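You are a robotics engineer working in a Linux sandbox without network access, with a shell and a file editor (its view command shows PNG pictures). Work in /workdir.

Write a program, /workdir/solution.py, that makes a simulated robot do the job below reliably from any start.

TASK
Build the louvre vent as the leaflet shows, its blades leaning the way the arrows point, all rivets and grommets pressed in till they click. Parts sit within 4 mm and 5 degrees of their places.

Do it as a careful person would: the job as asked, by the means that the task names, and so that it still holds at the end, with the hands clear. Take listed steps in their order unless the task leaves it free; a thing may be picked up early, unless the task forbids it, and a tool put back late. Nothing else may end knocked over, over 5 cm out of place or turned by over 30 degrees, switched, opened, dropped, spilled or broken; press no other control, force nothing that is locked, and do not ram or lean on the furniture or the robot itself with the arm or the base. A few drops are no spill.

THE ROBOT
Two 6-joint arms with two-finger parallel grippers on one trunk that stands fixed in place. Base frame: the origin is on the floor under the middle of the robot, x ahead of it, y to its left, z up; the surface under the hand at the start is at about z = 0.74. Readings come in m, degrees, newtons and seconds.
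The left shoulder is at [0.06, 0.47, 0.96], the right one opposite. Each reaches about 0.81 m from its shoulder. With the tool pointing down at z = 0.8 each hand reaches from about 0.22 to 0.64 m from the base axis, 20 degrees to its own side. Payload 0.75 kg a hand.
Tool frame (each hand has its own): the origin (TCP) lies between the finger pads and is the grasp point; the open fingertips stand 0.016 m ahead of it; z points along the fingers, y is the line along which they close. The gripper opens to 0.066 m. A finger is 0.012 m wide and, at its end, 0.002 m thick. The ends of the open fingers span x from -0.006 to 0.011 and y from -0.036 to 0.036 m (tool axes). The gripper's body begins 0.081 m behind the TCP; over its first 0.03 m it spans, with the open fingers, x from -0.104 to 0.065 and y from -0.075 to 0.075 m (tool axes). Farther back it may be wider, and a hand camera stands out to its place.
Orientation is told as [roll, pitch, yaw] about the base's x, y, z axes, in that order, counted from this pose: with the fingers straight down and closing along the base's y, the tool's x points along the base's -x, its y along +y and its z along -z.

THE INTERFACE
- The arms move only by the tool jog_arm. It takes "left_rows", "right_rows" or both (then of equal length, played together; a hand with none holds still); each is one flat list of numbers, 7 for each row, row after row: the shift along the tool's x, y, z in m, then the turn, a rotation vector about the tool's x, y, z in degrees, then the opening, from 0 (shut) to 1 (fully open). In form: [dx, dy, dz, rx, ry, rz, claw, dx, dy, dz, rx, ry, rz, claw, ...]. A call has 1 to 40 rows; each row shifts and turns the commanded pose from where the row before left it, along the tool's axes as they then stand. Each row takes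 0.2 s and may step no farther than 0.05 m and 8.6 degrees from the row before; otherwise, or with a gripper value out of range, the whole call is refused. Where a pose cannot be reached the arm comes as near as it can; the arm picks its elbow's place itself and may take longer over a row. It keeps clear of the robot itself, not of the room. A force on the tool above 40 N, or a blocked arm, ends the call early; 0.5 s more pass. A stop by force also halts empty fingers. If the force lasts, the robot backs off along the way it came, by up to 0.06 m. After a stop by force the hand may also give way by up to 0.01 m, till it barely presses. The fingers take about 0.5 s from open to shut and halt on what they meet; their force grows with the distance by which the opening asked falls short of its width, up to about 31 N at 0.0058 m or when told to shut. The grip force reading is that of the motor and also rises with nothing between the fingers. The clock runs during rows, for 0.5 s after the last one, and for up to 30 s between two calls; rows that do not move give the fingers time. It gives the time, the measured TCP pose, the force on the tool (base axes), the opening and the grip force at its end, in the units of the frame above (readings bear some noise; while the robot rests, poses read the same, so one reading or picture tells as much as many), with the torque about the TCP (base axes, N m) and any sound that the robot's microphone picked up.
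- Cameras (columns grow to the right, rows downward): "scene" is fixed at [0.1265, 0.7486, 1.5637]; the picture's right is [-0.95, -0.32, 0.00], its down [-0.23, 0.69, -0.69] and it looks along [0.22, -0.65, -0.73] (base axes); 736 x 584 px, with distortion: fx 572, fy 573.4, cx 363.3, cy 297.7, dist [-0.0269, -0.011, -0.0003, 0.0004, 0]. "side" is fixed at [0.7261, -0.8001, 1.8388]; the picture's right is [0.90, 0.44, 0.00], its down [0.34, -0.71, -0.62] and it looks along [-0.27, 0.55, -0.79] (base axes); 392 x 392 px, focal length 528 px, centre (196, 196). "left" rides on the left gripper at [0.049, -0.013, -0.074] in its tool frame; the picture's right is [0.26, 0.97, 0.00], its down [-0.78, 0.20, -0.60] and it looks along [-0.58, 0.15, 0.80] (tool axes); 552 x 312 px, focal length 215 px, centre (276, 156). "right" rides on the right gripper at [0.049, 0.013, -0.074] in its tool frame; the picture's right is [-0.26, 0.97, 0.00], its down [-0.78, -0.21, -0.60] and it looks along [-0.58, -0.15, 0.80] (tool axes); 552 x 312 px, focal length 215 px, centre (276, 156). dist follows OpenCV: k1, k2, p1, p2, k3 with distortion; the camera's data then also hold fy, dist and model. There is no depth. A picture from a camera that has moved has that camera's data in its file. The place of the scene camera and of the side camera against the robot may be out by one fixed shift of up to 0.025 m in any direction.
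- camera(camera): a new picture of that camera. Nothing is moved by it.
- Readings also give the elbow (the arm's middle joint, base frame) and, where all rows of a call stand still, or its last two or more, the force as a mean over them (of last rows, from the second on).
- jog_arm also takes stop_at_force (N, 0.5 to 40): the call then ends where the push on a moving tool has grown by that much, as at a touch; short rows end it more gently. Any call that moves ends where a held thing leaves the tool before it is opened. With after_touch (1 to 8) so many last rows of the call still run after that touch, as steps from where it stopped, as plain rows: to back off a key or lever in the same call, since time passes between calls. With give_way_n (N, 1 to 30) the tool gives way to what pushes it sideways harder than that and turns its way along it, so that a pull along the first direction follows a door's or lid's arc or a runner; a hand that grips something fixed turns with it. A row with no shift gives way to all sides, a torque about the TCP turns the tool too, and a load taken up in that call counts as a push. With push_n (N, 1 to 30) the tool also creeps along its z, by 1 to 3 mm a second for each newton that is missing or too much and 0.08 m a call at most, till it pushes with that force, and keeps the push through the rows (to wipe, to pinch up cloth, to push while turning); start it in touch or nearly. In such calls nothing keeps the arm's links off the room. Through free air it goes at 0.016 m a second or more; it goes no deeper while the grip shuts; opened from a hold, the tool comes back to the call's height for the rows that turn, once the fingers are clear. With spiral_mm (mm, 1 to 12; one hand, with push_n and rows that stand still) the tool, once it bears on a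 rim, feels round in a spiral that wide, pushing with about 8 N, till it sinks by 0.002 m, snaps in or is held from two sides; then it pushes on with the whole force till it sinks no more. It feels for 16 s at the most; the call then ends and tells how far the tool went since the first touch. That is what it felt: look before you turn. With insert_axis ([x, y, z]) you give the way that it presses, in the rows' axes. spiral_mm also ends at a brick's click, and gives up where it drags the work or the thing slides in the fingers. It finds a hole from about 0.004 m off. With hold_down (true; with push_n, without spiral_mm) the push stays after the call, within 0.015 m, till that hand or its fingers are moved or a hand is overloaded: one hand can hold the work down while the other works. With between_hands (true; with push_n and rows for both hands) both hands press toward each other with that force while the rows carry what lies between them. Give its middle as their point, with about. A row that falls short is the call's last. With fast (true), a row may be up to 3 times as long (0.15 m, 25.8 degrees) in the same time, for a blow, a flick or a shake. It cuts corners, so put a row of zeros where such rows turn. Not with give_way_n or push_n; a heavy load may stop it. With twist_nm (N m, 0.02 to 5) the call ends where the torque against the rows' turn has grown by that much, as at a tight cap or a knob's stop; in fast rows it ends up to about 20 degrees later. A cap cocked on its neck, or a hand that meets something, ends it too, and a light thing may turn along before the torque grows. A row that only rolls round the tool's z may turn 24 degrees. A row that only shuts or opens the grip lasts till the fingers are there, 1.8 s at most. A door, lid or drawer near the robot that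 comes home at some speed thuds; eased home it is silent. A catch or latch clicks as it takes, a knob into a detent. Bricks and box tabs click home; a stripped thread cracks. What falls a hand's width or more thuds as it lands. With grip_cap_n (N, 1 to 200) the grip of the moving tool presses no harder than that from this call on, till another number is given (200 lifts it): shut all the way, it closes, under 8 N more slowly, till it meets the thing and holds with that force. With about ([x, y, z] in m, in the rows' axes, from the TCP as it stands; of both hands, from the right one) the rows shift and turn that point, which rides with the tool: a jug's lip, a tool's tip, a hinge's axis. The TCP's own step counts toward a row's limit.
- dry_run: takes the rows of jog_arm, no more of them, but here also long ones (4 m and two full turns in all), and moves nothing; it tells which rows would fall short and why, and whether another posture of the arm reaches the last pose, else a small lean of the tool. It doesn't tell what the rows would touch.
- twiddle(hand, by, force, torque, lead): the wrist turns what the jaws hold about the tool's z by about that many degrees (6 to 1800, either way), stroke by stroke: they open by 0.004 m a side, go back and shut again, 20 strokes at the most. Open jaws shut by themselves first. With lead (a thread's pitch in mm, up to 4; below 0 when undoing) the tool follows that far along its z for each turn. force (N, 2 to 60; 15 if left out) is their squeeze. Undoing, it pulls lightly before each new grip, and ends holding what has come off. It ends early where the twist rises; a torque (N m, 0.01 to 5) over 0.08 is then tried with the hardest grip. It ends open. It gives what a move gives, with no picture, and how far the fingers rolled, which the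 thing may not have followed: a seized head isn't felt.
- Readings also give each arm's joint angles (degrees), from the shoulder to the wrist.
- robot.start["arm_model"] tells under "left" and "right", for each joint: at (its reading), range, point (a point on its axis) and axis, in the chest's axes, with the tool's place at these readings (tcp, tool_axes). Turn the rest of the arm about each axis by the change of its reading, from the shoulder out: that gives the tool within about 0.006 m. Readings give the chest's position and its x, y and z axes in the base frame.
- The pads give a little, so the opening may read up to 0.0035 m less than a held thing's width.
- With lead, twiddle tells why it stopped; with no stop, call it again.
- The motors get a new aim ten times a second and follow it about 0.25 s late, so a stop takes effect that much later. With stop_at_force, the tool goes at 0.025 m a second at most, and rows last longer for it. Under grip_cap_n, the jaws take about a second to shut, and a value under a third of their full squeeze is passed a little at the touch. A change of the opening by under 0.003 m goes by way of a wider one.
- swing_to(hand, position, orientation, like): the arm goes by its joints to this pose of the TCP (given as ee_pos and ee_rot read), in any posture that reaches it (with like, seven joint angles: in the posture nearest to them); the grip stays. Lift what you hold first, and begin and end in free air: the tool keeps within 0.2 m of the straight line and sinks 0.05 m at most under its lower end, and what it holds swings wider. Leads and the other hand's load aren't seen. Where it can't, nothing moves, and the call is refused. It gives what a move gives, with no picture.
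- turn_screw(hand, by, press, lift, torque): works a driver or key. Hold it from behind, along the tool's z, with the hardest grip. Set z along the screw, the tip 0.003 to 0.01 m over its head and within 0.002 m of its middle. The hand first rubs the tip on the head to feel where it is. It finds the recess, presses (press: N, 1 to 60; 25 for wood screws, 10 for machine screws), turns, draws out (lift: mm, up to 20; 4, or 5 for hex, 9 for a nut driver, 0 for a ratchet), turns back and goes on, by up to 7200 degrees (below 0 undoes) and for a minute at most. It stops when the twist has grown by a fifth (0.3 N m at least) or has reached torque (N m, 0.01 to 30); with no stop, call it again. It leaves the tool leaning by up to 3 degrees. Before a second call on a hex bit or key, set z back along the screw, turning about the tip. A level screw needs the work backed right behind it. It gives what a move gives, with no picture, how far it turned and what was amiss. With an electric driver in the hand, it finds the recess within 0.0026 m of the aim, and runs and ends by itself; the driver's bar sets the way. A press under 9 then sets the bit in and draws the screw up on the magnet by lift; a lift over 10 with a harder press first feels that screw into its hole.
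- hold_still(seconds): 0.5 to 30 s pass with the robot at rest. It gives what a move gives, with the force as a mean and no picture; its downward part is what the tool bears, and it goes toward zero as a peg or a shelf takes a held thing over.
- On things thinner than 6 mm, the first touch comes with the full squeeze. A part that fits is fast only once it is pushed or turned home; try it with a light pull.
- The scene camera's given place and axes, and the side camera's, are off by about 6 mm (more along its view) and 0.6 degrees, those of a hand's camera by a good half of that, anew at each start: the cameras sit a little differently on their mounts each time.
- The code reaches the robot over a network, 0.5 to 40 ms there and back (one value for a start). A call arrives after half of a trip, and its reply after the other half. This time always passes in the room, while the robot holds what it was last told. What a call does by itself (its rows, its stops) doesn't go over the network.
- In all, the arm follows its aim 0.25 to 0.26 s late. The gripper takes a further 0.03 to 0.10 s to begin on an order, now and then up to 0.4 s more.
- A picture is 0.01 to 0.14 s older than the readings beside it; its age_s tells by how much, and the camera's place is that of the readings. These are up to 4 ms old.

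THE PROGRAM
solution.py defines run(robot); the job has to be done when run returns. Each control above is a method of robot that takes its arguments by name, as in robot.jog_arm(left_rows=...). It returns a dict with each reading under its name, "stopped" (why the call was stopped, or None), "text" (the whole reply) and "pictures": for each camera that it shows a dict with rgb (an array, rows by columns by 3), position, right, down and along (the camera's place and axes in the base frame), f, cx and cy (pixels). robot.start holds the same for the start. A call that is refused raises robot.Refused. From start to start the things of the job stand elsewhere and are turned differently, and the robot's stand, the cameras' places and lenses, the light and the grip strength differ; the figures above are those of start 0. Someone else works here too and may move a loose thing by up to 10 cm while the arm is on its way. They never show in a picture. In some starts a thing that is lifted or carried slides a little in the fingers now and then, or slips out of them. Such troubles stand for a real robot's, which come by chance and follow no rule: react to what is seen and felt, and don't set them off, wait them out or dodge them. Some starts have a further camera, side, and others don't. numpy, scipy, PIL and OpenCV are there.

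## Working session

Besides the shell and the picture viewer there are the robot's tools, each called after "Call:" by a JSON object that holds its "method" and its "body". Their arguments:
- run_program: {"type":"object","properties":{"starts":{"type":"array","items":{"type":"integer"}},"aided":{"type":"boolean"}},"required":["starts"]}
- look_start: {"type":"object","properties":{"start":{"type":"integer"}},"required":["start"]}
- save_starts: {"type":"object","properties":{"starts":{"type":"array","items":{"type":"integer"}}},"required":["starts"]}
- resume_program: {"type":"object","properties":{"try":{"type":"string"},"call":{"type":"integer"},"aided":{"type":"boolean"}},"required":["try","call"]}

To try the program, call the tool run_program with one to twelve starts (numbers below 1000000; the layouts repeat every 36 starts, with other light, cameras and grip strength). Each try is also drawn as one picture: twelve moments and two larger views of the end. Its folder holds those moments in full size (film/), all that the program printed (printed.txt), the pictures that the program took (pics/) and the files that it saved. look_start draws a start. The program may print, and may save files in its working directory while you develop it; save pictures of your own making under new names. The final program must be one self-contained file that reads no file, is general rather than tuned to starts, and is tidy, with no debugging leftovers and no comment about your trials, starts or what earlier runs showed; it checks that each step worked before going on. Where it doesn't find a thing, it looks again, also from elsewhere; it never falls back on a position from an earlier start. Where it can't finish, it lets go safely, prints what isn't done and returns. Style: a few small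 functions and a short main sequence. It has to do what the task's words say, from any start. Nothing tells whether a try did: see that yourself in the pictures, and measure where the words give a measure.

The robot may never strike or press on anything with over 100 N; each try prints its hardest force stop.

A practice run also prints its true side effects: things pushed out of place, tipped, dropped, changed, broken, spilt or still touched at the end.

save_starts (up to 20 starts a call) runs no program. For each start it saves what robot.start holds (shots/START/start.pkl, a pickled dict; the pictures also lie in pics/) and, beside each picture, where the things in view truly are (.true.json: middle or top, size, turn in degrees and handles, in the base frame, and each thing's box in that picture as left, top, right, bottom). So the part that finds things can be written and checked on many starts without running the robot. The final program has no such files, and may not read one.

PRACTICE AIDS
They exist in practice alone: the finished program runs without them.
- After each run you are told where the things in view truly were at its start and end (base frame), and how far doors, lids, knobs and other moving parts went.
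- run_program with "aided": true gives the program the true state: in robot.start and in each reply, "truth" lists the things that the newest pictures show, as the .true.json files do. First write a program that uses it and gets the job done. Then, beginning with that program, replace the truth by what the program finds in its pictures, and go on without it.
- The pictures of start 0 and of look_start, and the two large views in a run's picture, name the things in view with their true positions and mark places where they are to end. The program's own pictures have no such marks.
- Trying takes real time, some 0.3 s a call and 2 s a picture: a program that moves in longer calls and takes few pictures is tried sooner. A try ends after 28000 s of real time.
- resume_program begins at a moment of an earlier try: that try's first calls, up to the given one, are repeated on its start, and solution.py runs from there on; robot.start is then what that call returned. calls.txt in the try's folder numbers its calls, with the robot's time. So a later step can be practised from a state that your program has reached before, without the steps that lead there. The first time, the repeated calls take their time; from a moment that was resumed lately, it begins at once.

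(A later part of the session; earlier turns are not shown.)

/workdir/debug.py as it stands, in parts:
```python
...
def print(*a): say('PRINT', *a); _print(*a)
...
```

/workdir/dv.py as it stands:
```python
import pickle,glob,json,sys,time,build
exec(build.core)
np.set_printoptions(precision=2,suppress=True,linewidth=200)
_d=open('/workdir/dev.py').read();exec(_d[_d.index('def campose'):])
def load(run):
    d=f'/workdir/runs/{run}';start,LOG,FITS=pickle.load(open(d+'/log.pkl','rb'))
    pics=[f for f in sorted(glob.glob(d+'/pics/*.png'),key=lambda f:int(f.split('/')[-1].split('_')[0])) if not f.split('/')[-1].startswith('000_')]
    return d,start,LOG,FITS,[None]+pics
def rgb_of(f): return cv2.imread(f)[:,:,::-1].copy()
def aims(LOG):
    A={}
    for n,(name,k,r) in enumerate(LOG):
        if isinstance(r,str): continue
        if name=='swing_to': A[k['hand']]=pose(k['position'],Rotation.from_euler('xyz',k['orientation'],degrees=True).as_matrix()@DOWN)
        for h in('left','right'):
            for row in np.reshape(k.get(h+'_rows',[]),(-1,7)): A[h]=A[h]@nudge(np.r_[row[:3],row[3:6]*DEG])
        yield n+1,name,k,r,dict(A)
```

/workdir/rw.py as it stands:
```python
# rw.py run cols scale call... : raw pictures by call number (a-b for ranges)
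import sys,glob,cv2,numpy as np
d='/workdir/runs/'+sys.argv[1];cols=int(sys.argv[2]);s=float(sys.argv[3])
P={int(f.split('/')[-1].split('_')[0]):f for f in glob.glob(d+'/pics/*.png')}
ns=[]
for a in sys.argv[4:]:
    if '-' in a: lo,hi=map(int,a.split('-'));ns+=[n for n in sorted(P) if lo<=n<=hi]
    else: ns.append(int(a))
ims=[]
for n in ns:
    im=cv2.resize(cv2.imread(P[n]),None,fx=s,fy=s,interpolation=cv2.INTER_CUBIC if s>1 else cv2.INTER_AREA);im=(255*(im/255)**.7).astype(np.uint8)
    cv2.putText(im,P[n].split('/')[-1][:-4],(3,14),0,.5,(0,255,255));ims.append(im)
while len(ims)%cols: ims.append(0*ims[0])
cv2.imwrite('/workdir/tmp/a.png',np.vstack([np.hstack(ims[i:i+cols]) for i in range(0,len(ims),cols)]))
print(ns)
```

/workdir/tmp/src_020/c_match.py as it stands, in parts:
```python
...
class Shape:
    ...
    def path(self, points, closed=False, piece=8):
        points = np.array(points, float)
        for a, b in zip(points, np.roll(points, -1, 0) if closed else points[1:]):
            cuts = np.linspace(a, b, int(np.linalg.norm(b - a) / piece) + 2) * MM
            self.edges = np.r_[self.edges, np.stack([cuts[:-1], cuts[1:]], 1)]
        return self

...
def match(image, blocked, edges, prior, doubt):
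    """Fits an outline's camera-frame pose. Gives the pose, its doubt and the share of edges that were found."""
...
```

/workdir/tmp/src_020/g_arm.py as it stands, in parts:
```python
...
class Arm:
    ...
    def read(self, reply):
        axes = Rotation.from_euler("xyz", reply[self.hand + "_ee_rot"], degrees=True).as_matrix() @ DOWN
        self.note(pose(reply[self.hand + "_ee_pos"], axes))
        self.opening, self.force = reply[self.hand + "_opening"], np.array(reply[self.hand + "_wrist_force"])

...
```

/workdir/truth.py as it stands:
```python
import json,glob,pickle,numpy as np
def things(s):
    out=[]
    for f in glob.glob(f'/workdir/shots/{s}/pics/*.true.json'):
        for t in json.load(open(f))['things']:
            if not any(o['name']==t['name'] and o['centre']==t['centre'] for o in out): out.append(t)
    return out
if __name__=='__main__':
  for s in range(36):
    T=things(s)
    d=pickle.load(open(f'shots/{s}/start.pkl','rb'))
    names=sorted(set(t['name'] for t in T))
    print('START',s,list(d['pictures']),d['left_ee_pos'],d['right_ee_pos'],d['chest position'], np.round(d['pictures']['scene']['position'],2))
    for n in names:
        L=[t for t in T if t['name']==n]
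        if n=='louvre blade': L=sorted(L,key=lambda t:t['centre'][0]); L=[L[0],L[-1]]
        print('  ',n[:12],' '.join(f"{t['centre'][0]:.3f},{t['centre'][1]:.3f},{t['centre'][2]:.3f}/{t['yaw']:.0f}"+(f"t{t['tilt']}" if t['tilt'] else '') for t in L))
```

View /workdir/tmp/a.png

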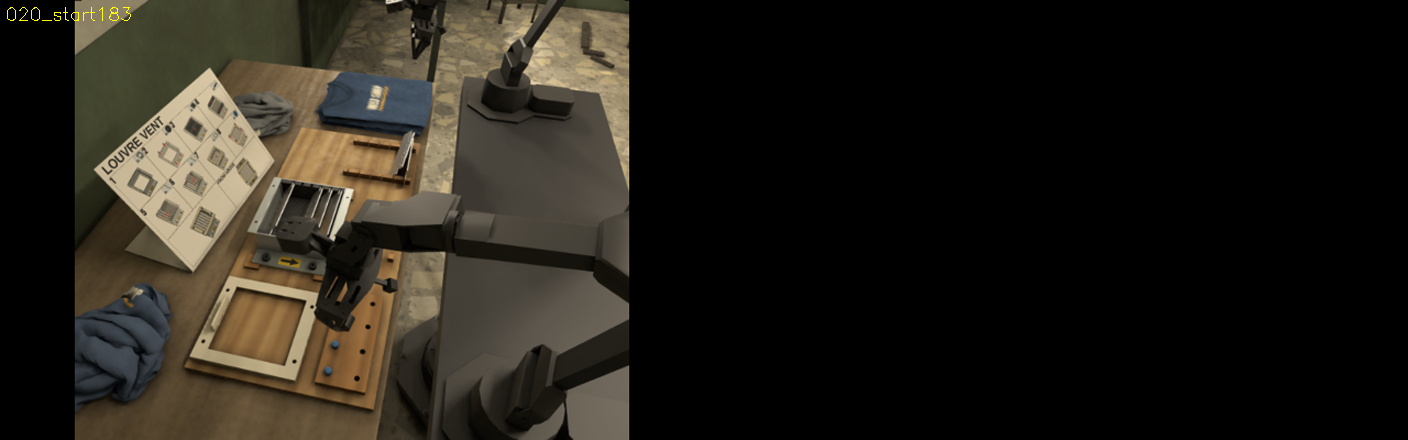

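```bash
cd /workdir && ls runs/013_start26 runs/015_start98; df -h . | tail -1; python3 - <<'E'
import cv2,numpy as np,glob,os
ims=[]
for r in ('013_start26','013_start8','015_start98','013_start15'):
    f=f'runs/{r}/film.png'
    if not os.path.exists(f): print(r,'no film'); continue
    im=cv2.imread(f)[600:,:640]
    im=cv2.resize(im,None,fx=1.3,fy=1.3,interpolation=cv2.INTER_CUBIC);cv2.putText(im,r,(5,20),0,.6,(0,255,255));ims.append(im)
while len(ims)%2: ims.append(0*ims[0])
cv2.imwrite('tmp/a.png',np.vstack([np.hstack(ims[i:i+2]) for i in range(0,len(ims),2)]))
E
cat debug.py; cat body.py; cat offl.py | head -40
```

```text
runs/013_start26:
calls.txt
film.png
log.pkl
log.txt
printed.txt
solution.py

runs/015_start98:
calls.txt
film.png
log.pkl
log.txt
printed.txt
solution.py
/dev/vda        252G  5.3G   76G   7% /


def wrap(degrees, period=360):
    return (degrees + period / 2) % period - period / 2


# ================================================================ development hooks
import pickle, time, traceback
np.set_printoptions(precision=1, suppress=True, linewidth=220)
LOG, TXT, FITS, NP, CAP = [], [], [], [0], 2700
def say(*a):
    TXT.append(' '.join(str(x) for x in a))
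def show6(e): return np.r_[e[:3] * 1e3, e[3:] / DEG].round(1)
class Spy:
    def __init__(s, robot): s.r = robot; s.start = robot.start; s.Refused = robot.Refused; s.n = 0; s.truth = robot.start.get('truth'); s.t = 0
    def __getattr__(s, name):
        def call(**k):
            s.n += 1
            if s.t > CAP: raise SystemError('time cap')
            try: r = getattr(s.r, name)(**k)
            except s.r.Refused as e: say('REFUSED', s.n, name, e); LOG.append((name, k, str(e))); raise
            LOG.append((name, k, {a: (b if a != 'pictures' else {c: {u: v for u, v in p.items() if u != 'rgb'} for c, p in b.items()}) for a, b in r.items()}))
            s.t = r.get('t', s.t)
            if name == 'camera': NP[0] += 1; s.truth = r.get('truth')
            else:
                extra = [l for l in r['text'].split('\n') if not l.startswith(('t:', 'left_', 'right_', 'chest', 'left joints', 'right joints'))]
                if extra or r['stopped']: say(f'  ! call {s.n} t{s.t}', r['stopped'], ' | '.join(extra)[:300])
            return r
        return call
_fit, _match, _view, QS = View.fit, match, View.__init__, []
def match(*a):
    r = _match(*a); QS.append(r[2]); return r
def view_init(self, arm): _view(self, arm); self.number = NP[0]
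View.__init__ = view_init
_sees, NAME = View.sees, ['all']
def sees(self, thing, *slack):
    NAME[0] = thing.name; r = _sees(self, thing, *slack); NAME[0] = 'all'; return r
View.sees = sees
def fit(self, outline, function, loose=(), *more):
    QS.clear(); a = function(); ok = _fit(self, outline, function, loose, *more); b = function(); name = NAME[0]
    wide = ok and len(QS) > 1 and QS[1] > max(0.6, QS[0] + 0.11); q = QS[1] if wide else QS[0]
    FITS.append((self.number, self.arm.hand, name, q, a, b, self.arm.opening, self.arm.mount.value, None))
    if q > 0: say(f'    pic {self.number} {self.arm.hand[0]} {name} ' + ('WIDE ' if wide else '') + 'q' + '/'.join(f'{x:.2f}' for x in QS), show6(gap(a, b)))
    return ok
View.fit = fit
_best = View.best_of
def best_of(self, shape, poses, doubt):
    q, T = _best(self, shape, poses, doubt)
    if len(poses) > 1: say(f'    best pic {NP[0]} q{q:.2f}', None if T is None else (T[:3, 3] * 1e3, T[:3, 2].round(1), round(heading(T[:3, 0]))))
    return q, T
View.best_of = best_of
SPY = []
def stamp(): return f'[call {SPY[0].n} t{SPY[0].t:.0f}]'
def traced(name, before=None, after=None):
    f = globals()[name]
    def g(*a, **k):
        if before: say(name, stamp(), before(*a, **k))
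        try: r = f(*a, **k)
        except Trouble as e:
            if not hasattr(e, 'told'): e.told = 1; say('TROUBLE', stamp(), name, e)
            raise
        if after: say(name + ' ->', stamp(), after(r, *a, **k))
        return r
    globals()[name] = g
def lean_of(T): return round(np.arccos(np.clip(-T[2, 2], -1, 1)) / DEG)
traced('next_move', None, lambda m, cell, part, seats, *u: f'{part.name} NO PLAN' if m.arm is None else f'{part.name} {m.arm.hand} cost {m.cost:.1f} lean {lean_of(part.pose() @ m.grasp.pose)}>{lean_of(m.seat.pose() @ m.turn @ m.grasp.pose)} from {(inv(cell.board.pose()) @ part.pose())[:3, 3] * 1e3} to {m.seat.place[:3, 3] * 1e3} final {m.seat in seats}')
traced('take_hold', None, lambda r, arm, thing, grasp: f'{r} {thing.name} opening {arm.opening * 1e3:.1f} err {show6(gap(thing.pose() @ grasp.pose, arm.pose()))} q {arm.q / DEG}')
traced('seek', lambda cell, *p: p[0].name, lambda r, cell, *p: [((inv(cell.board.pose()) @ x.pose())[:3, 3] * 1e3).round().tolist() + [round(float(x.pose()[2, 2]), 1), round(heading(x.pose()[:3, 0]))] for x in p])
traced('next_leg', None, lambda r, cell, goal: f'{r[0].hand} rail {r[1].pose[:3, 3] * 1e3} leg {r[2] * 1e3} left {show6(gap(cell.board.pose(), goal))}')
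traced('pull', None, lambda r, arm, hold, way: f'{way * 1e3} F {arm.force}')
traced('slide_board', None, lambda r, cell, goal, w: f'{show6(gap(cell.board.pose(), goal()))} board {cell.board.pose()[:3,3]*1e3} {heading(cell.board.pose()[:3,0]):.1f}')
traced('sits', None, lambda r, move, part, *w: f'{r} {part.name} {show6(gap(move.seat.pose() @ move.turn, part.pose()))}')
traced('orient', None, lambda r, cell, thing, mark: f'{thing.name} {heading(thing.pose()[:3,0]):.0f}')
traced('identify', lambda cell, pin, p: carry(inv(cell.board.pose()), p) * 1e3, lambda r, cell, pin, p: f'{r}')
traced('thumb', lambda *a: '')
traced('cramped', None, lambda r, move: f'{r} {show6(gap(move.grasp.pose, inv(move.arm.held.place.value)))}')
for n in ('pick', 'put', 'press', 'find_housing', 'bring', 'slide_board'): traced(n)
for n in ('recover', 'put_back', 'lower_blindly'): traced(n, lambda *a: '')
_lag, _advance, _odds, MOVE = lag, advance, View.odds, []
def miss_of(move, step):
    A, B = move.seat.pose(step), move.arm.held.pose() @ inv(move.turn); R = move.seat.carrier.pose()[:3, :3]
    return np.r_[(B - A)[:3, 3] @ R * 1e3, A[:3, :3] @ gap(A, B)[3:] @ R / DEG].round(1)
def lag(part, T, way):
    r = _lag(part, T, way); move, step = MOVE
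    if move.arm.held is None: say(f'  sitlag {r:.1f}'); return r
    if np.abs(T - move.seat.pose() @ move.turn).max() < 1e-9 and np.abs(step - np.eye(4)).max() > 1e-4: say(f'  nosnap lag {r:.1f}'); return r
    say(f'  at {np.linalg.norm(step[:3, 3]) * 1e3:.0f} lag {r:.1f}', miss_of(move, step), 'F', move.arm.force.round()); return r
def advance(move, step):
    aside = step @ inv(move.seat.steps[1])
    if abs(aside[2, 3]) < 1e-5 and np.abs(aside[:3, 3]).max() < 0.0022 and np.abs(aside[:3, :3] - np.eye(3)).max() < 1e-4:
        say('  lined', stamp(), miss_of(move, move.seat.steps[0]), 'aside', aside[:2, 3] * 1e3, 'waist', round(heading(move.arm.pose()[:3, 3] - SHOULDERS[move.arm.hand])))
    MOVE[:] = move, step; return _advance(move, step)
def odds(self, thing, turned):
    r = _odds(self, thing, turned)
    if r > 11 or not isinstance(thing.shape, Pin): say(f'    odds pic {self.number} {r:.1f} q{QS[-1]:.2f}', (inv(self.cell.board.pose()) @ turned)[:3, 3] * 1e3, turned[2, 2].round(1), round(heading(turned[:3, 2])))
    return r
View.odds = odds
def truth_of(cell, thing, centre):
    p = carry(thing.pose(), np.array(centre) * MM)
    T = [t for t in cell.robot.truth or [] if thing.name in t['name']]
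    if T:
        t = min(T, key=lambda t: np.linalg.norm(t['centre'] - p)); say('  truth', thing.name, (t['centre'] - p) * 1e3, t['yaw'], t['tilt'])
_strays = strays
def strays(view, pin):
    r = list(_strays(view, pin)); B = inv(view.cell.board.pose())
    say(f'  strays pic {view.number}', [(carry(B, p) * 1e3).round().astype(int).tolist() for p in r][:9], 'TRUE', [(carry(B, t['centre']) * 1e3).round().astype(int).tolist() + [t['tilt']] for t in view.cell.robot.truth or [] if pin.name in t['name']])
    return r
_print = print
def print(*a): say('PRINT', *a); _print(*a)
def guarded(main):
    def run(robot):
        t0 = time.process_time(); spy = Spy(robot); SPY[:] = [spy]
        try: main(spy)
        except Exception: say(traceback.format_exc()[-900:]); print(traceback.format_exc()[-120:])
        open('log.txt', 'w').write('\n'.join(TXT) + '\n')
        pickle.dump(({k: v for k, v in robot.start.items() if k != 'pictures'}, LOG, FITS), open('log.pkl', 'wb'))
        print('calls', spy.n, 'pics', NP[0], 'sim', spy.t, 'cpu', round(time.process_time() - t0))
    return run
_put, DROPS = put, set()
def put(move):
    arm, part = move.arm, move.arm.held; cell = arm.cell
    rng = np.random.default_rng(int(abs(cell.robot.start['left_ee_pos'][0]) * 1e5) + len(DROPS))
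    if move.seat.manner == 'snaps' and part.kind not in DROPS and (part is cell.grommets[2] or part.kind is RIVET and sum(r.carrier is cell.frame for r in cell.rivets) == 3):
        DROPS.add(part.kind); T = tool_for(move, move.seat.steps[0])
        if part.kind is GROMMET:
            share = rng.uniform(0.1, 1); a = arm.pose()
            T = pose(a[:3, 3] + share * (T - a)[:3, 3], T[:3, :3]); T[2, 3] = 0.83 if share < .8 else 0.8
            arm.travel(T)
        else:
            arm.travel(raised(shift(y=-0.012 * np.sign(move.seat.place[1, 3])) @ T, 5))
        say('DROP', stamp(), part.name, (inv(cell.board.pose()) @ part.pose())[:3, 3] * 1e3)
        claw = arm.claw; arm.grip(35); arm.glide(raised(arm.pose(), 30)); arm.grip(0)
        raise Trouble('test drop')
    return _put(move)
# offline planner check with true places
exec(open('dv.py').read())
from truth import things
class R: pass
def setup(s):
    r=R();r.start=pickle.load(open(f'shots/{s}/start.pkl','rb'));cell=Cell(r);T=things(s)
    cb=sorted([t for t in T if 'comb' in t['name']],key=lambda t:-t['centre'][0])[0]
    B=pose([*cb["centre"][:2],.752],turn(Z*cb["yaw"]*DEG))@at(155,0,0);cell.table.place.value=B
    f=[t for t in T if 'frame' in t['name']][0];cell.frame.place.value=inv(B)@pose([*f['centre'][:2],.752])@spin(Z,f['yaw']+90)
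    for rv,t in zip(cell.rivets,[t for t in T if 'rivet' in t['name']]):
        P=pose(t['centre'])@spin(Z,t['yaw'])@(spin(Y,90) if 60<t['tilt']<120 else spin(X,180) if t['tilt']>120 else np.eye(4))@at(0,0,1)
        rv.place.value=inv(B)@P
    return cell
OUT=[]
def pick(arm,part,grasp): arm.held_=part;arm.g=grasp.pose
def put(move):
    arm,seat,turn=move.arm,move.seat,move.turn
    part=arm.held_;T0=part.pose()@arm.g;part.carrier=seat.carrier;part.place.value=seat.place@turn;T1=seat.pose(seat.early)@turn@arm.g
    ln=lambda T:np.arccos(-T[2,2])/DEG
    OUT.append(f'{part.name[0]}{arm.hand[0].upper()}{ln(T0):.0f}>{ln(T1):.0f}m{min(arm.margin(T0),arm.margin(T1)):.0f}')
for s in map(int,sys.argv[1:]):
    cell=setup(s);OUT.clear();t0=time.time()
    def stow(cell):
        for rv in cell.rivets:
            if rv.place.value[2,3]<-.1: rv.place.value=free(cell,rv,holes(cell))[0].place;continue
            bring(cell,rv,free(cell,rv,holes(cell)))
        cell.board.place.value=shift(WORKING_DISTANCE-cell.board.pose()[0,3])
    for step in (stow,fit_grommets, fit_screen, fit_combs, fit_blades, fit_frame, fit_rivets):
        try: step(cell)
        except Trouble as e: OUT.append(f'!!{e}!!')
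        OUT.append('|')
    print(s,' '.join(OUT),f'{time.time()-t0:.0f}s',flush=True)
```

View /workdir/tmp/a.png

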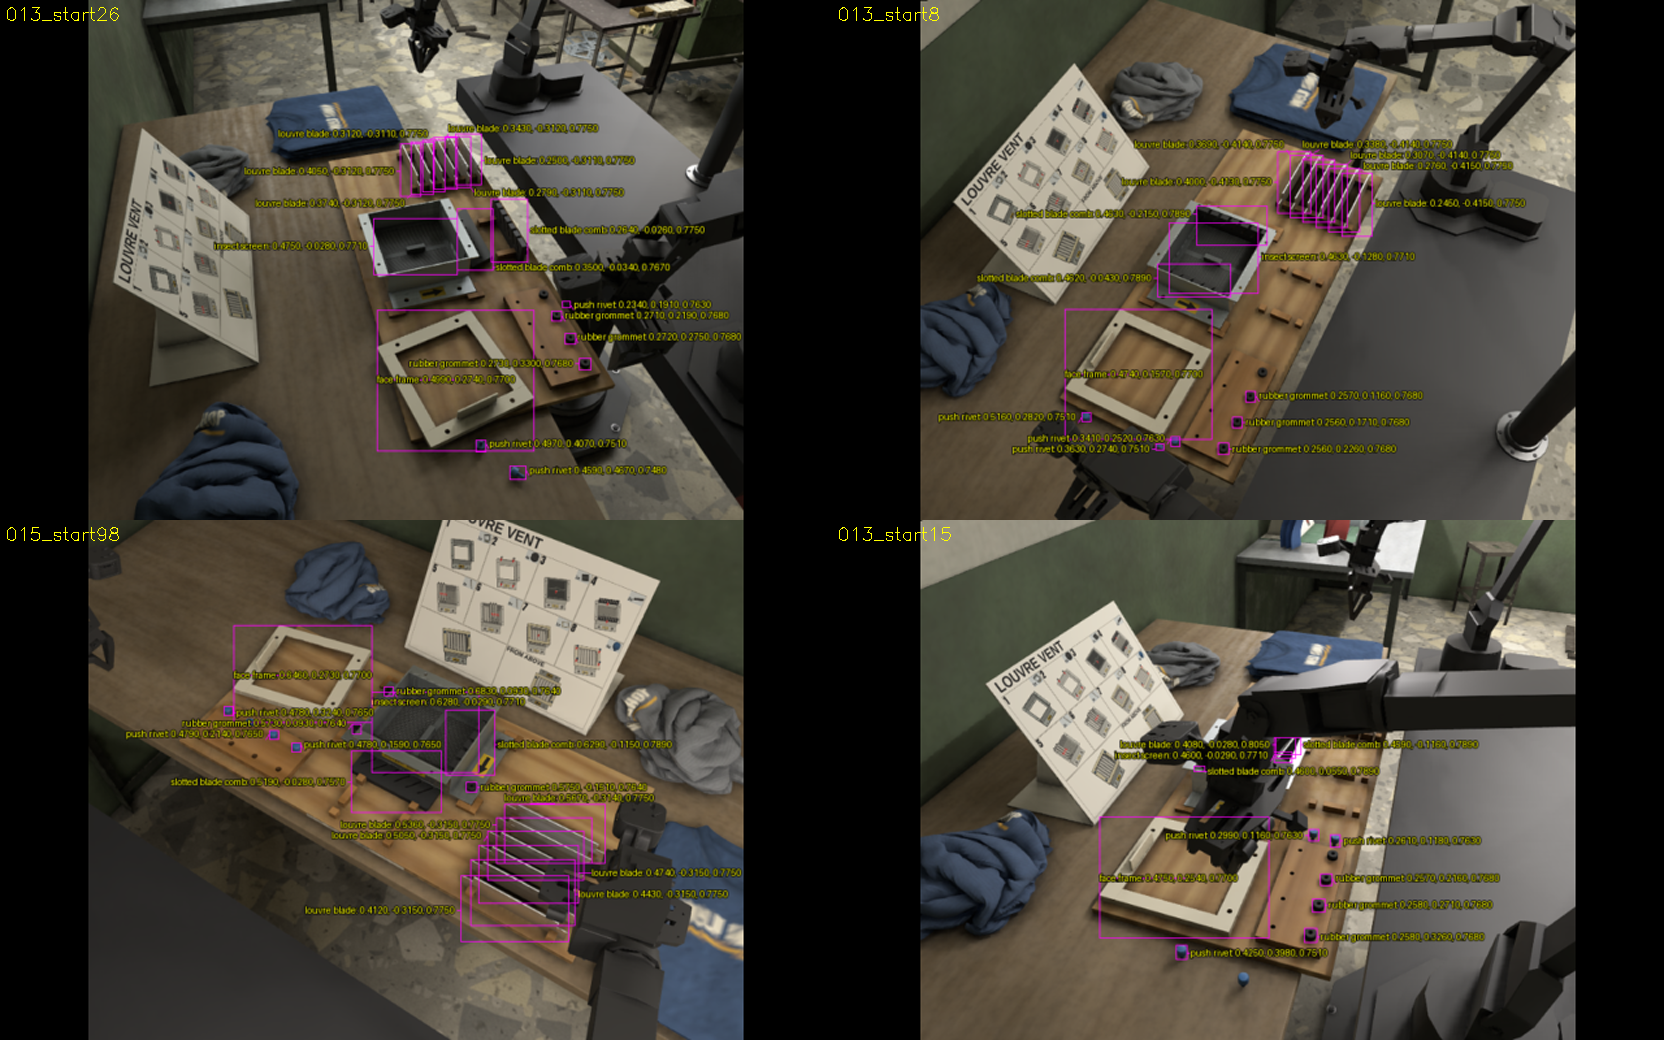

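```bash
cd /workdir && export OMP_NUM_THREADS=1 && python3 - <<'E'
import glob,json,numpy as np
P={int(f.split('/')[-1].split('_')[0]):f for f in glob.glob('runs/020_start187/pics/*.json')}
last=None;out=[]
for n in sorted(P):
    if n<780: continue
    j=json.load(open(P[n]));p=np.array(j['position'])
    if last is None or np.linalg.norm(p-last)>0.03: out.append(f"{n}{P[n].split('_')[-1][0]}{(p*1000).round().astype(int).tolist()}")
    last=p
print(' '.join(out))
E
```

```text
788r[272, -75, 990] 790r[274, 50, 864] 793r[276, 61, 830] 799r[484, -240, 832] 818r[484, -243, 845] 821l[253, 274, 903] 823l[252, 273, 870] 829l[247, 136, 862] 840l[250, 133, 884] 844r[235, 30, 884] 846r[237, 34, 852] 851r[378, -221, 862] 862r[378, -224, 874] 865l[275, 347, 892] 867l[273, 342, 859] 873l[476, 142, 861] 906l[476, 143, 877] 908l[272, 386, 903] 910l[269, 384, 871] 915l[387, 142, 870] 929l[388, 140, 887] 933r[472, -292, 1008] 935r[432, -306, 890] 937r[437, -307, 857] 944l[460, 184, 1010] 945r[392, -21, 926] 947l[460, 184, 1010] 948r[390, -19, 904] 952l[460, 184, 1010] 953r[389, -21, 893] 955l[460, 183, 1010] 956r[389, -24, 893] 958l[460, 183, 1010] 959r[389, -21, 887] 961l[460, 183, 1011] 962r[390, -19, 878] 964l[460, 183, 1011] 965r[384, -19, 878] 967l[460, 183, 1010] 968r[384, -20, 869] 970l[460, 183, 1010] 971r[385, -20, 855] 973l[460, 183, 1011] 974r[396, -20, 851] 976l[460, 183, 1011] 977r[397, -19, 844] 981l[460, 183, 1011] 984r[299, -99, 915] 986r[299, -97, 884] 993l[457, 118, 966] 994r[401, -104, 946] 996l[457, 118, 966] 997r[402, -104, 928] 1000l[457, 117, 966] 1001r[401, -104, 919] 1003l[457, 117, 966] 1004r[401, -106, 918] 1006l[457, 117, 967] 1007r[401, -106, 911] 1009l[457, 117, 967] 1010r[401, -106, 904] 1012l[457, 117, 967] 1013r[401, -106, 898] 1017l[457, 117, 968] 1021l[267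, -101, 915] 1025l[265, -106, 882] 1034r[458, -186, 969] 1035l[402, 36, 943] 1038r[458, -186, 969] 1039l[404, 37, 925] 1042r[458, -186, 969] 1043l[403, 37, 919] 1045r[458, -186, 970] 1046l[403, 40, 915] 1048r[458, -186, 970] 1049l[403, 40, 907] 1051r[458, -186, 970] 1052l[403, 40, 902] 1054r[458, -186, 970] 1055l[403, 40, 895] 1059r[458, -186, 970] 1062r[386, -382, 919] 1064r[386, -380, 885] 1070l[468, 160, 1024] 1071r[369, -92, 921] 1073l[468, 160, 1025] 1074r[368, -93, 903] 1080l[468, 160, 1026] 1081r[367, -94, 892] 1083l[468, 160, 1026] 1084r[370, -98, 888] 1086l[468, 160, 1026] 1087r[369, -102, 888] 1089l[468, 160, 1026] 1090r[369, -98, 887] 1092l[468, 160, 1027] 1093r[371, -93, 885] 1095l[468, 160, 1027] 1096r[375, -93, 881] 1098l[468, 160, 1027] 1099r[378, -93, 877] 1103l[468, 160, 1027] 1107r[354, -383, 917] 1109r[355, -380, 885] 1115l[444, 161, 1024] 1116r[346, -93, 920] 1118l[444, 160, 1026] 1119r[343, -92, 902] 1122l[444, 160, 1026] 1123r[342, -93, 891] 1125l[444, 160, 1026] 1126r[345, -97, 887] 1128l[444, 160, 1027] 1129r[344, -100, 886] 1131l[444, 160, 1027] 1132r[345, -98, 886] 1134l[444, 160, 1027] 1135r[346, -94, 884] 1137l[444, 160, 1027] 1138r[350, -93, 878] 1140l[444, 160, 1027] 1141r[353, -92, 875] 1145l[444, 160, 1027] 1148r[322, -383, 917] 1150r[325, -380, 885] 1158l[421, 162, 1024] 1159r[320, -94, 920] 1161l[421, 161, 1024] 1162r[319, -94, 903] 1165l[421, 161, 1024] 1166r[318, -95, 893] 1168l[421, 161, 1024] 1169r[321, -98, 888] 1171l[421, 160, 1024] 1172r[321, -101, 888] 1175l[421, 160, 1024] 1176r[321, -98, 887] 1178l[421, 160, 1024] 1179r[322, -94, 886] 1181l[420, 160, 1024] 1182r[326, -94, 881] 1184l[420, 160, 1024] 1185r[330, -94, 876] 1189l[420, 160, 1025] 1192r[293, -383, 917] 1194r[287, -382, 884] 1202l[508, 185, 998] 1203r[440, -95, 922] 1205l[508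, 184, 999] 1206r[440, -93, 903] 1208l[508, 184, 999] 1209r[440, -93, 895] 1211l[508, 184, 999] 1212r[444, -97, 890] 1214l[508, 184, 1000] 1215r[443, -101, 889] 1217l[508, 185, 1000] 1218r[443, -97, 889] 1220l[508, 184, 1001] 1221r[445, -93, 887] 1223l[508, 184, 1001] 1224r[448, -92, 883] 1226l[508, 184, 1001] 1227r[451, -93, 878] 1231l[508, 184, 1001] 1234r[262, -384, 916] 1236r[256, -381, 884] 1244l[515, 161, 1024] 1245r[416, -94, 924] 1247l[515, 160, 1022] 1248r[415, -94, 901] 1251l[515, 160, 1022] 1252r[416, -94, 893] 1254l[515, 160, 1023] 1255r[419, -98, 888] 1257l[515, 160, 1023] 1258r[418, -102, 888] 1260l[515, 160, 1023] 1261r[419, -99, 888] 1263l[515, 160, 1024] 1264r[420, -93, 887] 1266l[515, 160, 1024] 1267r[423, -93, 882] 1269l[515, 160, 1024] 1270r[426, -93, 877] 1274l[515, 160, 1024] 1277r[230, -383, 917] 1279r[232, -381, 886] 1285l[491, 161, 1029] 1286r[393, -94, 919] 1288l[491, 161, 1029] 1289r[393, -96, 903] 1292l[491, 161, 1029] 1293r[391, -95, 892] 1295l[491, 161, 1029] 1296r[394, -98, 889] 1298l[491, 161, 1029] 1299r[394, -102, 889] 1301l[491, 161, 1029] 1302r[394, -99, 888] 1304l[491, 161, 1028] 1305r[396, -94, 887] 1307l[491, 161, 1028] 1308r[398, -93, 882] 1310l[491, 161, 1028] 1311r[402, -94, 877] 1315l[492, 161, 1028] 1319l[458, 205, 1008] 1321l[429, 148, 891] 1323l[427, 149, 857] 1330r[449, -229, 1029] 1331l[385, 35, 928] 1333r[450, -229, 1029] 1334l[384, 35, 907] 1341r[450, -228, 1030] 1342l[384, 36, 897] 1344r[450, -228, 1030] 1345l[384, 39, 897] 1347r[450, -228, 1030] 1348l[383, 43, 889] 1350r[450, -228, 1030] 1351l[388, 42, 890] 1353r[450, -228, 1030] 1354l[391, 41, 892] 1356r[450, -228, 1030] 1357l[390, 41, 891] 1359r[450, -228, 1030] 1360l[391, 41, 890] 1364r[450, -228, 1030] 1367r[307, 47, 861] 1369r[305, 59, 830] 1375r[469, -107, 896] 1401l[234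, 199, 891] 1403l[240, 200, 859] 1411l[328, -40, 928] 1435l[226, 228, 878] 1437l[234, 231, 846] 1444l[493, 73, 914] 1463l[294, 381, 902] 1465l[293, 379, 871] 1470l[334, 75, 932] 1514r[235, -75, 900] 1516r[234, -76, 867] 1530r[315, -76, 990] 1533l[274, 6, 900] 1536l[274, 7, 866] 1549l[344, 14, 989] 1551l[304, 15, 899] 1553l[304, 14, 866] 1565l[336, 13, 988]
```

```bash
cd /workdir && export OMP_NUM_THREADS=1 && cat > cp.py <<'E'
import glob,json,sys,numpy as np
P={int(f.split('/')[-1].split('_')[0]):f for f in glob.glob(f'runs/{sys.argv[1]}/pics/*.json')}
last=None;out=[]
for n in sorted(P):
    if not int(sys.argv[2])<=n<=int(sys.argv[3]): continue
    j=json.load(open(P[n]));p=np.array(j['position'])
    if last is None or np.linalg.norm(p-last)>0.04: out.append(f"{n}{P[n].split('_')[-1][0]}{(p*100).round().astype(int).tolist()}".replace(' ',''))
    last=p
print(' '.join(out))
E
python3 cp.py 020_start187 1 790
```

```text
2l[30,15,110] 4r[30,-16,110] 8l[35,12,107] 11l[44,6,94] 13l[31,9,96] 18r[30,-15,96] 23l[45,23,110] 26l[45,29,95] 28l[30,21,111] 31l[20,36,88] 33l[25,35,88] 36l[26,43,87] 38l[22,28,88] 41l[25,34,88] 43l[34,27,88] 46l[36,34,88] 49l[27,29,111] 52l[24,40,88] 55l[24,47,87] 57l[31,45,89] 68l[32,29,88] 82l[23,25,90] 93l[32,19,88] 109l[35,31,90] 117l[32,25,88] 131l[36,43,89] 139l[27,3,82] 386l[33,43,87] 404l[38,7,100] 406l[26,40,111] 408l[25,40,88] 410l[24,47,87] 413l[36,43,89] 420l[27,3,82] 639l[34,43,87] 657l[38,7,100] 659l[26,40,111] 661l[25,40,88] 663l[24,47,87] 665l[36,55,82] 676l[36,9,87] 690l[27,3,85] 706l[38,7,99] 708l[30,5,110] 710l[31,12,88] 712l[35,18,88] 714l[38,10,91] 732l[41,41,80] 745l[29,1,90] 768l[30,1,99] 772r[27,-7,90] 788r[27,-7,99] 790r[27,5,86]
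```

```bash
cd /workdir && export OMP_NUM_THREADS=1 && python3 rw.py 020_start187 4 0.75 131-160 386-425 665-706
```

```text
[131, 133, 139, 145, 155, 386, 390, 404, 406, 408, 410, 413, 415, 420, 422, 665, 667, 676, 678, 688, 690, 692, 706]
```

View /workdir/tmp/a.png

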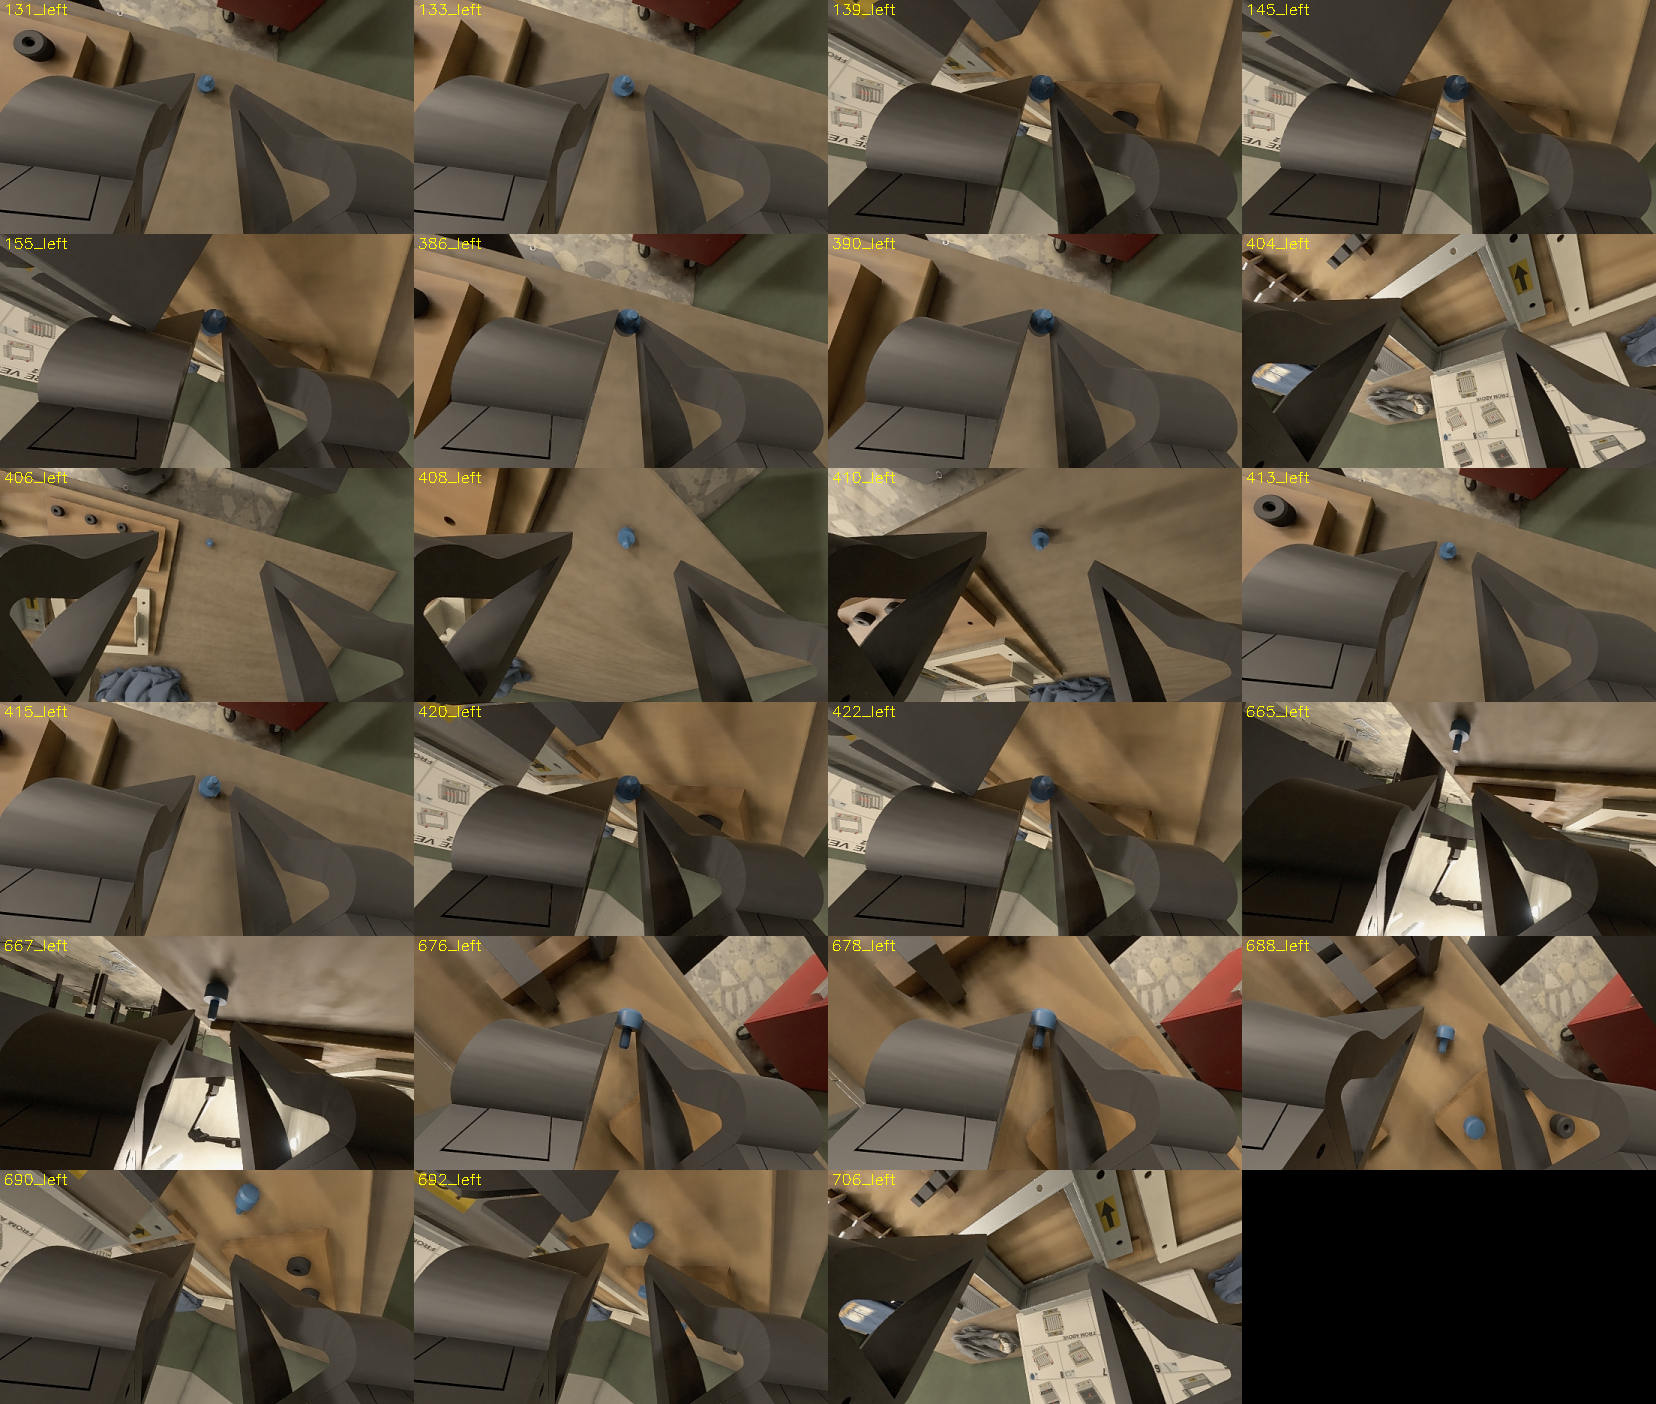

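```bash
cd /workdir && export OMP_NUM_THREADS=1 && python3 - <<'E'
import pickle,numpy as np
np.set_printoptions(precision=1,suppress=True,linewidth=200)
for run,a,b in (('019_start150',1036,1045),('019_start150',1060,1067),('019_start150',1080,1086),('019_start163',1006,1012),('019_start170',936,942)):
    start,LOG,FITS=pickle.load(open(f'runs/{run}/log.pkl','rb'))
    print(run)
    for n in range(a,b):
        name,k,r=LOG[n-1]
        if name!='jog_arm': continue
        h='left' if 'left_rows' in k else 'right'
        print(' ',n,h[0],np.array(r[h+'_ee_pos'])*1e3,np.array(r[h+'_ee_rot']),'F',np.array(r[h+'_wrist_force']),'open',round(r[h+'_opening']*1e3,1),r[h+'_finger_force'],(r['stopped'] or '')[:30])
E
grep -h "^pull\|^next_leg" runs/019_start150/log.txt | cut -c1-130
```

```text
019_start150
  1036 r [332.7 -89.6 772.6] [-2.7 -0.7  1.5] F [ 0.8  0.5 -0.7] open 23.6 0.0 
  1037 r [332.7 -89.4 772.7] [-2.7 -0.7  1.4] F [0.2 1.4 0.1] open 14.2 21.5 
  1038 r [340.3 -91.1 772.4] [-3.1 -0.4  1.9] F [-16.3  -3.6   0. ] open 14.2 21.6 
  1039 r [347.1 -90.7 771.9] [-3.1 -0.5  1.9] F [-20.   -8.4   5.1] open 14.2 20.9 
  1040 r [362.9 -94.  772.4] [-3.  -1.4  2.1] F [-15.   -8.2  -8.1] open 14.1 20.4 
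  1041 r [364.4 -93.1 772.3] [-3.4 -0.7  1.8] F [-15.3 -18.    4.5] open 14.1 21.1 
  1042 r [370.5 -87.5 772. ] [-3.1 -0.9  2.3] F [-16.  -14.7   2.7] open 14.0 20.7 
  1043 r [379.6 -84.5 778.6] [-2.5 -1.6  2.2] F [-12.3  -8.6  -7.8] open 14.1 21.0 
  1044 r [395.3 -86.3 781.5] [-1.9 -2.2  1.3] F [3.7 4.8 4.5] open 0.0 16.4 stopped in row 3 (right hand):
019_start150
  1060 r [370.7 -84.3 773.8] [-2.8 -0.7  2.6] F [-1.9 -1.9 -0.2] open 23.9 0.1 
  1061 r [370.5 -84.3 773.9] [-2.8 -0.6  2.6] F [-1.7 -3.6  0. ] open 13.8 21.1 
  1062 r [383.1 -86.7 773.5] [-3.1 -0.9  2.9] F [-14.   -3.2   0.5] open 13.8 20.7 
  1063 r [383.9 -86.4 773.5] [-3.6 -0.2  3.1] F [-18.4 -10.3   5.6] open 13.8 21.0 
  1064 r [393.8 -87.  773.5] [-3.1 -0.5  3.4] F [-18.  -10.7  -5.7] open 13.8 20.6 
  1065 r [396.9 -85.4 773.6] [-3.4 -0.1  3.4] F [-19.1 -12.2   4.4] open 13.8 21.1 
  1066 r [423.3 -88.7 784.4] [-2.3 -2.5  1.5] F [1.5 1.9 0.9] open 0.1 15.4 stopped in row 3 (right hand):
019_start150
  1080 l [357.3  30.6 774. ] [ -0.5 -18.    2.8] F [ 0.6 -2.2 -0.8] open 23.8 0.0 
  1081 l [357.3  30.7 774. ] [ -0.4 -17.9   2.8] F [-0.4  2.7  0.5] open 14.0 20.5 
  1082 l [369.   32.3 773.1] [  0.  -18.    2.5] F [-14.    4.   -0.3] open 14.0 20.7 
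  1083 l [372.9  31.  772.8] [ -0.1 -17.8   2.6] F [-18.5  14.    3.3] open 14.0 20.7 
  1084 l [378.1  29.2 772.8] [ -0.2 -17.9   2.5] F [-19.   12.5   2. ] open 14.0 20.9 
  1085 l [410.   32.9 787.8] [ -1.6 -20.    4.2] F [ 1.7 -2.2  0.5] open 0.0 16.6 stopped in row 3 (left hand): 
019_start163
  1006 r [ 337.8 -187.6  775.6] [ 3.   0.4 -2.8] F [ 0.2 -0.2 -0.8] open 24.0 0.0 
  1007 r [ 337.7 -187.5  775.6] [ 3.   0.4 -2.8] F [ 3.7  1.8 -0.5] open 14.0 32.9 
  1008 r [ 344.7 -189.1  775.6] [ 2.8  0.6 -2.4] F [-14.7  -2.6   0.7] open 14.1 33.3 
  1009 r [ 352.7 -188.5  775.3] [ 2.8  0.3 -2.1] F [-19.2  -7.9   0.6] open 14.1 33.1 
  1010 r [ 358.6 -187.6  775.3] [ 2.9  0.5 -1.9] F [-18.2  -6.2   1.5] open 14.1 33.0 
  1011 r [ 384.2 -185.   786.1] [ 4.3 -1.7 -3.3] F [-0.3  0.9 -0.4] open 0.2 26.1 stopped in row 3 (right hand):
019_start170
  936 l [343.3  18.9 774. ] [-1.7 -0.5  7.2] F [ 0.7 -2.5 -0.5] open 13.8 24.1 
  937 l [357.8  23.3 773.8] [-1.5 -0.9  6.7] F [-12.3   2.3   0.2] open 13.8 23.9 
  938 l [358.6  22.8 773.7] [-0.8 -0.5  6.7] F [-18.3  17.9   5.5] open 13.8 23.9 
  939 l [365.6  17.5 773.5] [-1.4 -0.6  6.8] F [-17.8  16.3   0.5] open 13.8 24.3 
  940 l [375.3  15.  773.7] [-1.9 -0.4  6.7] F [-17.4  11.7   0.4] open 13.8 24.2 
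  941 l [405.2  20.9 787.3] [-2.9 -2.1  8. ] F [-0.8  1.1  0.5] open 0.0 16.6 stopped in row 3 (left hand): 
next_leg -> [call 123 t216] right rail [-181.3  -54.7   21. ] leg [-70.    0.1   0. ] left [-165.5    1.1   -0.1    0.    -0.    -
pull -> [call 142 t248] [-70.    0.1   0. ] F [-1.1 -0.3 -8. ]
next_leg -> [call 146 t255] left rail [-181.3   54.7   21. ] leg [-70.    3.5   0. ] left [-102.5    4.8   -0.1    0.    -0.     2
pull -> [call 168 t290] [-70.    3.5   0. ] F [ 2.2 -3.3 -0.3]
next_leg -> [call 172 t297] left rail [-181.3   54.7   21. ] leg [-29.3  -1.5   0. ] left [-44.2  -2.3  -0.1   0.   -0.    0.3]
pull -> [call 186 t314] [-29.3  -1.5   0. ] F [-3.7  5.5 -1.8]
next_leg -> [call 190 t321] right rail [-181.3  -54.7   21. ] leg [-22.2  -1.1   0. ] left [-22.3  -4.9  -0.1   0.   -0.   -1.5]
pull -> [call 203 t345] [-22.2  -1.1   0. ] F [  1.5   1.7 -10.6]
next_leg -> [call 1003 t1503] left rail [-181.3   54.7   21. ] leg [70.  -1.6  0. ] left [162.1  -2.6   0.    0.    0.1  -0.2]
pull -> [call 1022 t1526] [70.  -1.6  0. ] F [ 1.7 -2.6  2.8]
next_leg -> [call 1026 t1532] right rail [-181.3  -54.7   21. ] leg [70.   3.5  0. ] left [108.   12.   -0.    0.    0.    2.1]
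next_leg -> [call 1051 t1584] right rail [-181.3  -54.7   21. ] leg [44.2 -0.9  0. ] left [73.7 -0.6 -0.1  0.   0.   0.3]
next_leg -> [call 1073 t1635] left rail [-224.7   54.7   21.4] leg [38.9 -1.9  0. ] left [45.  -5.  -0.1  0.   0.  -1.2]
next_leg -> [call 1091 t1663] left rail [-224.7   54.7   21.4] leg [20.9 -0.7  0. ] left [21.8 -0.9 -0.2  0.   0.  -0.6]
pull -> [call 1105 t1682] [20.9 -0.7  0. ] F [-3.9  4.3 -0.9]
```

```bash
cd /workdir && export OMP_NUM_THREADS=1 && python3 - <<'E'
import pickle,numpy as np,glob,re
np.set_printoptions(precision=1,suppress=True,linewidth=200)
rows=[]
for d in sorted(glob.glob('runs/01[89]_*')):
    start,LOG,FITS=pickle.load(open(d+'/log.pkl','rb'));L=open(d+'/log.txt').read().split('\n')
    for i,l in enumerate(L):
        m=re.match(r'take_hold -> \[call (\d+).* True board',l)
        if not m: continue
        a=int(m.group(1));F=[];P=[];slip=False
        h='left' if 'left_rows' in LOG[a-1][1] else 'right';p0=np.array(LOG[a-1][2][h+'_ee_pos']);g=LOG[a-1][2][h+'_finger_force']
        for name,k,r in LOG[a:]:
            if r['stopped']: slip=True;break
            if len(k[h+'_rows'])<=7: break
            F.append(r[h+'_wrist_force']);P.append(np.array(r[h+'_ee_pos'])-p0)
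        F=np.array(F);P=np.array(P)*1e3
        rows.append((np.sign(P[-1,0]),slip,np.abs(F[1:,0]).mean(),np.abs(F[:,0]).max(),np.abs(F[:,1]).max(),np.abs(P[:,1]).max(),g,p0[0],d[-8:]))
for s in (-1,1):
  for sl in (False,True):
    R=np.array([r[2:8] for r in rows if r[0]==s and r[1]==sl])
    if len(R): print('dir',s,'slip',sl,len(R),'meanFx maxFx maxFy maxdy grip x0',np.percentile(R,(10,50,90),axis=0).round(2).tolist())
E
```

```text
dir -1 slip False 52 meanFx maxFx maxFy maxdy grip x0 [[15.56, 17.51, 7.2, 0.8, 21.93, 0.31], [17.52, 19.75, 8.95, 1.7, 30.0, 0.34], [18.94, 22.08, 12.28, 4.06, 33.19, 0.4]]
dir 1 slip False 52 meanFx maxFx maxFy maxdy grip x0 [[13.48, 17.61, 8.91, 2.01, 22.61, 0.28], [15.8, 19.8, 14.9, 3.85, 32.1, 0.31], [17.56, 21.1, 20.38, 5.88, 33.29, 0.37]]
dir 1 slip True 7 meanFx maxFx maxFy maxdy grip x0 [[15.8, 18.72, 10.48, 1.6, 20.86, 0.31], [18.1, 19.2, 15.8, 2.9, 24.1, 0.34], [18.72, 20.28, 17.94, 4.6, 31.28, 0.36]]
```

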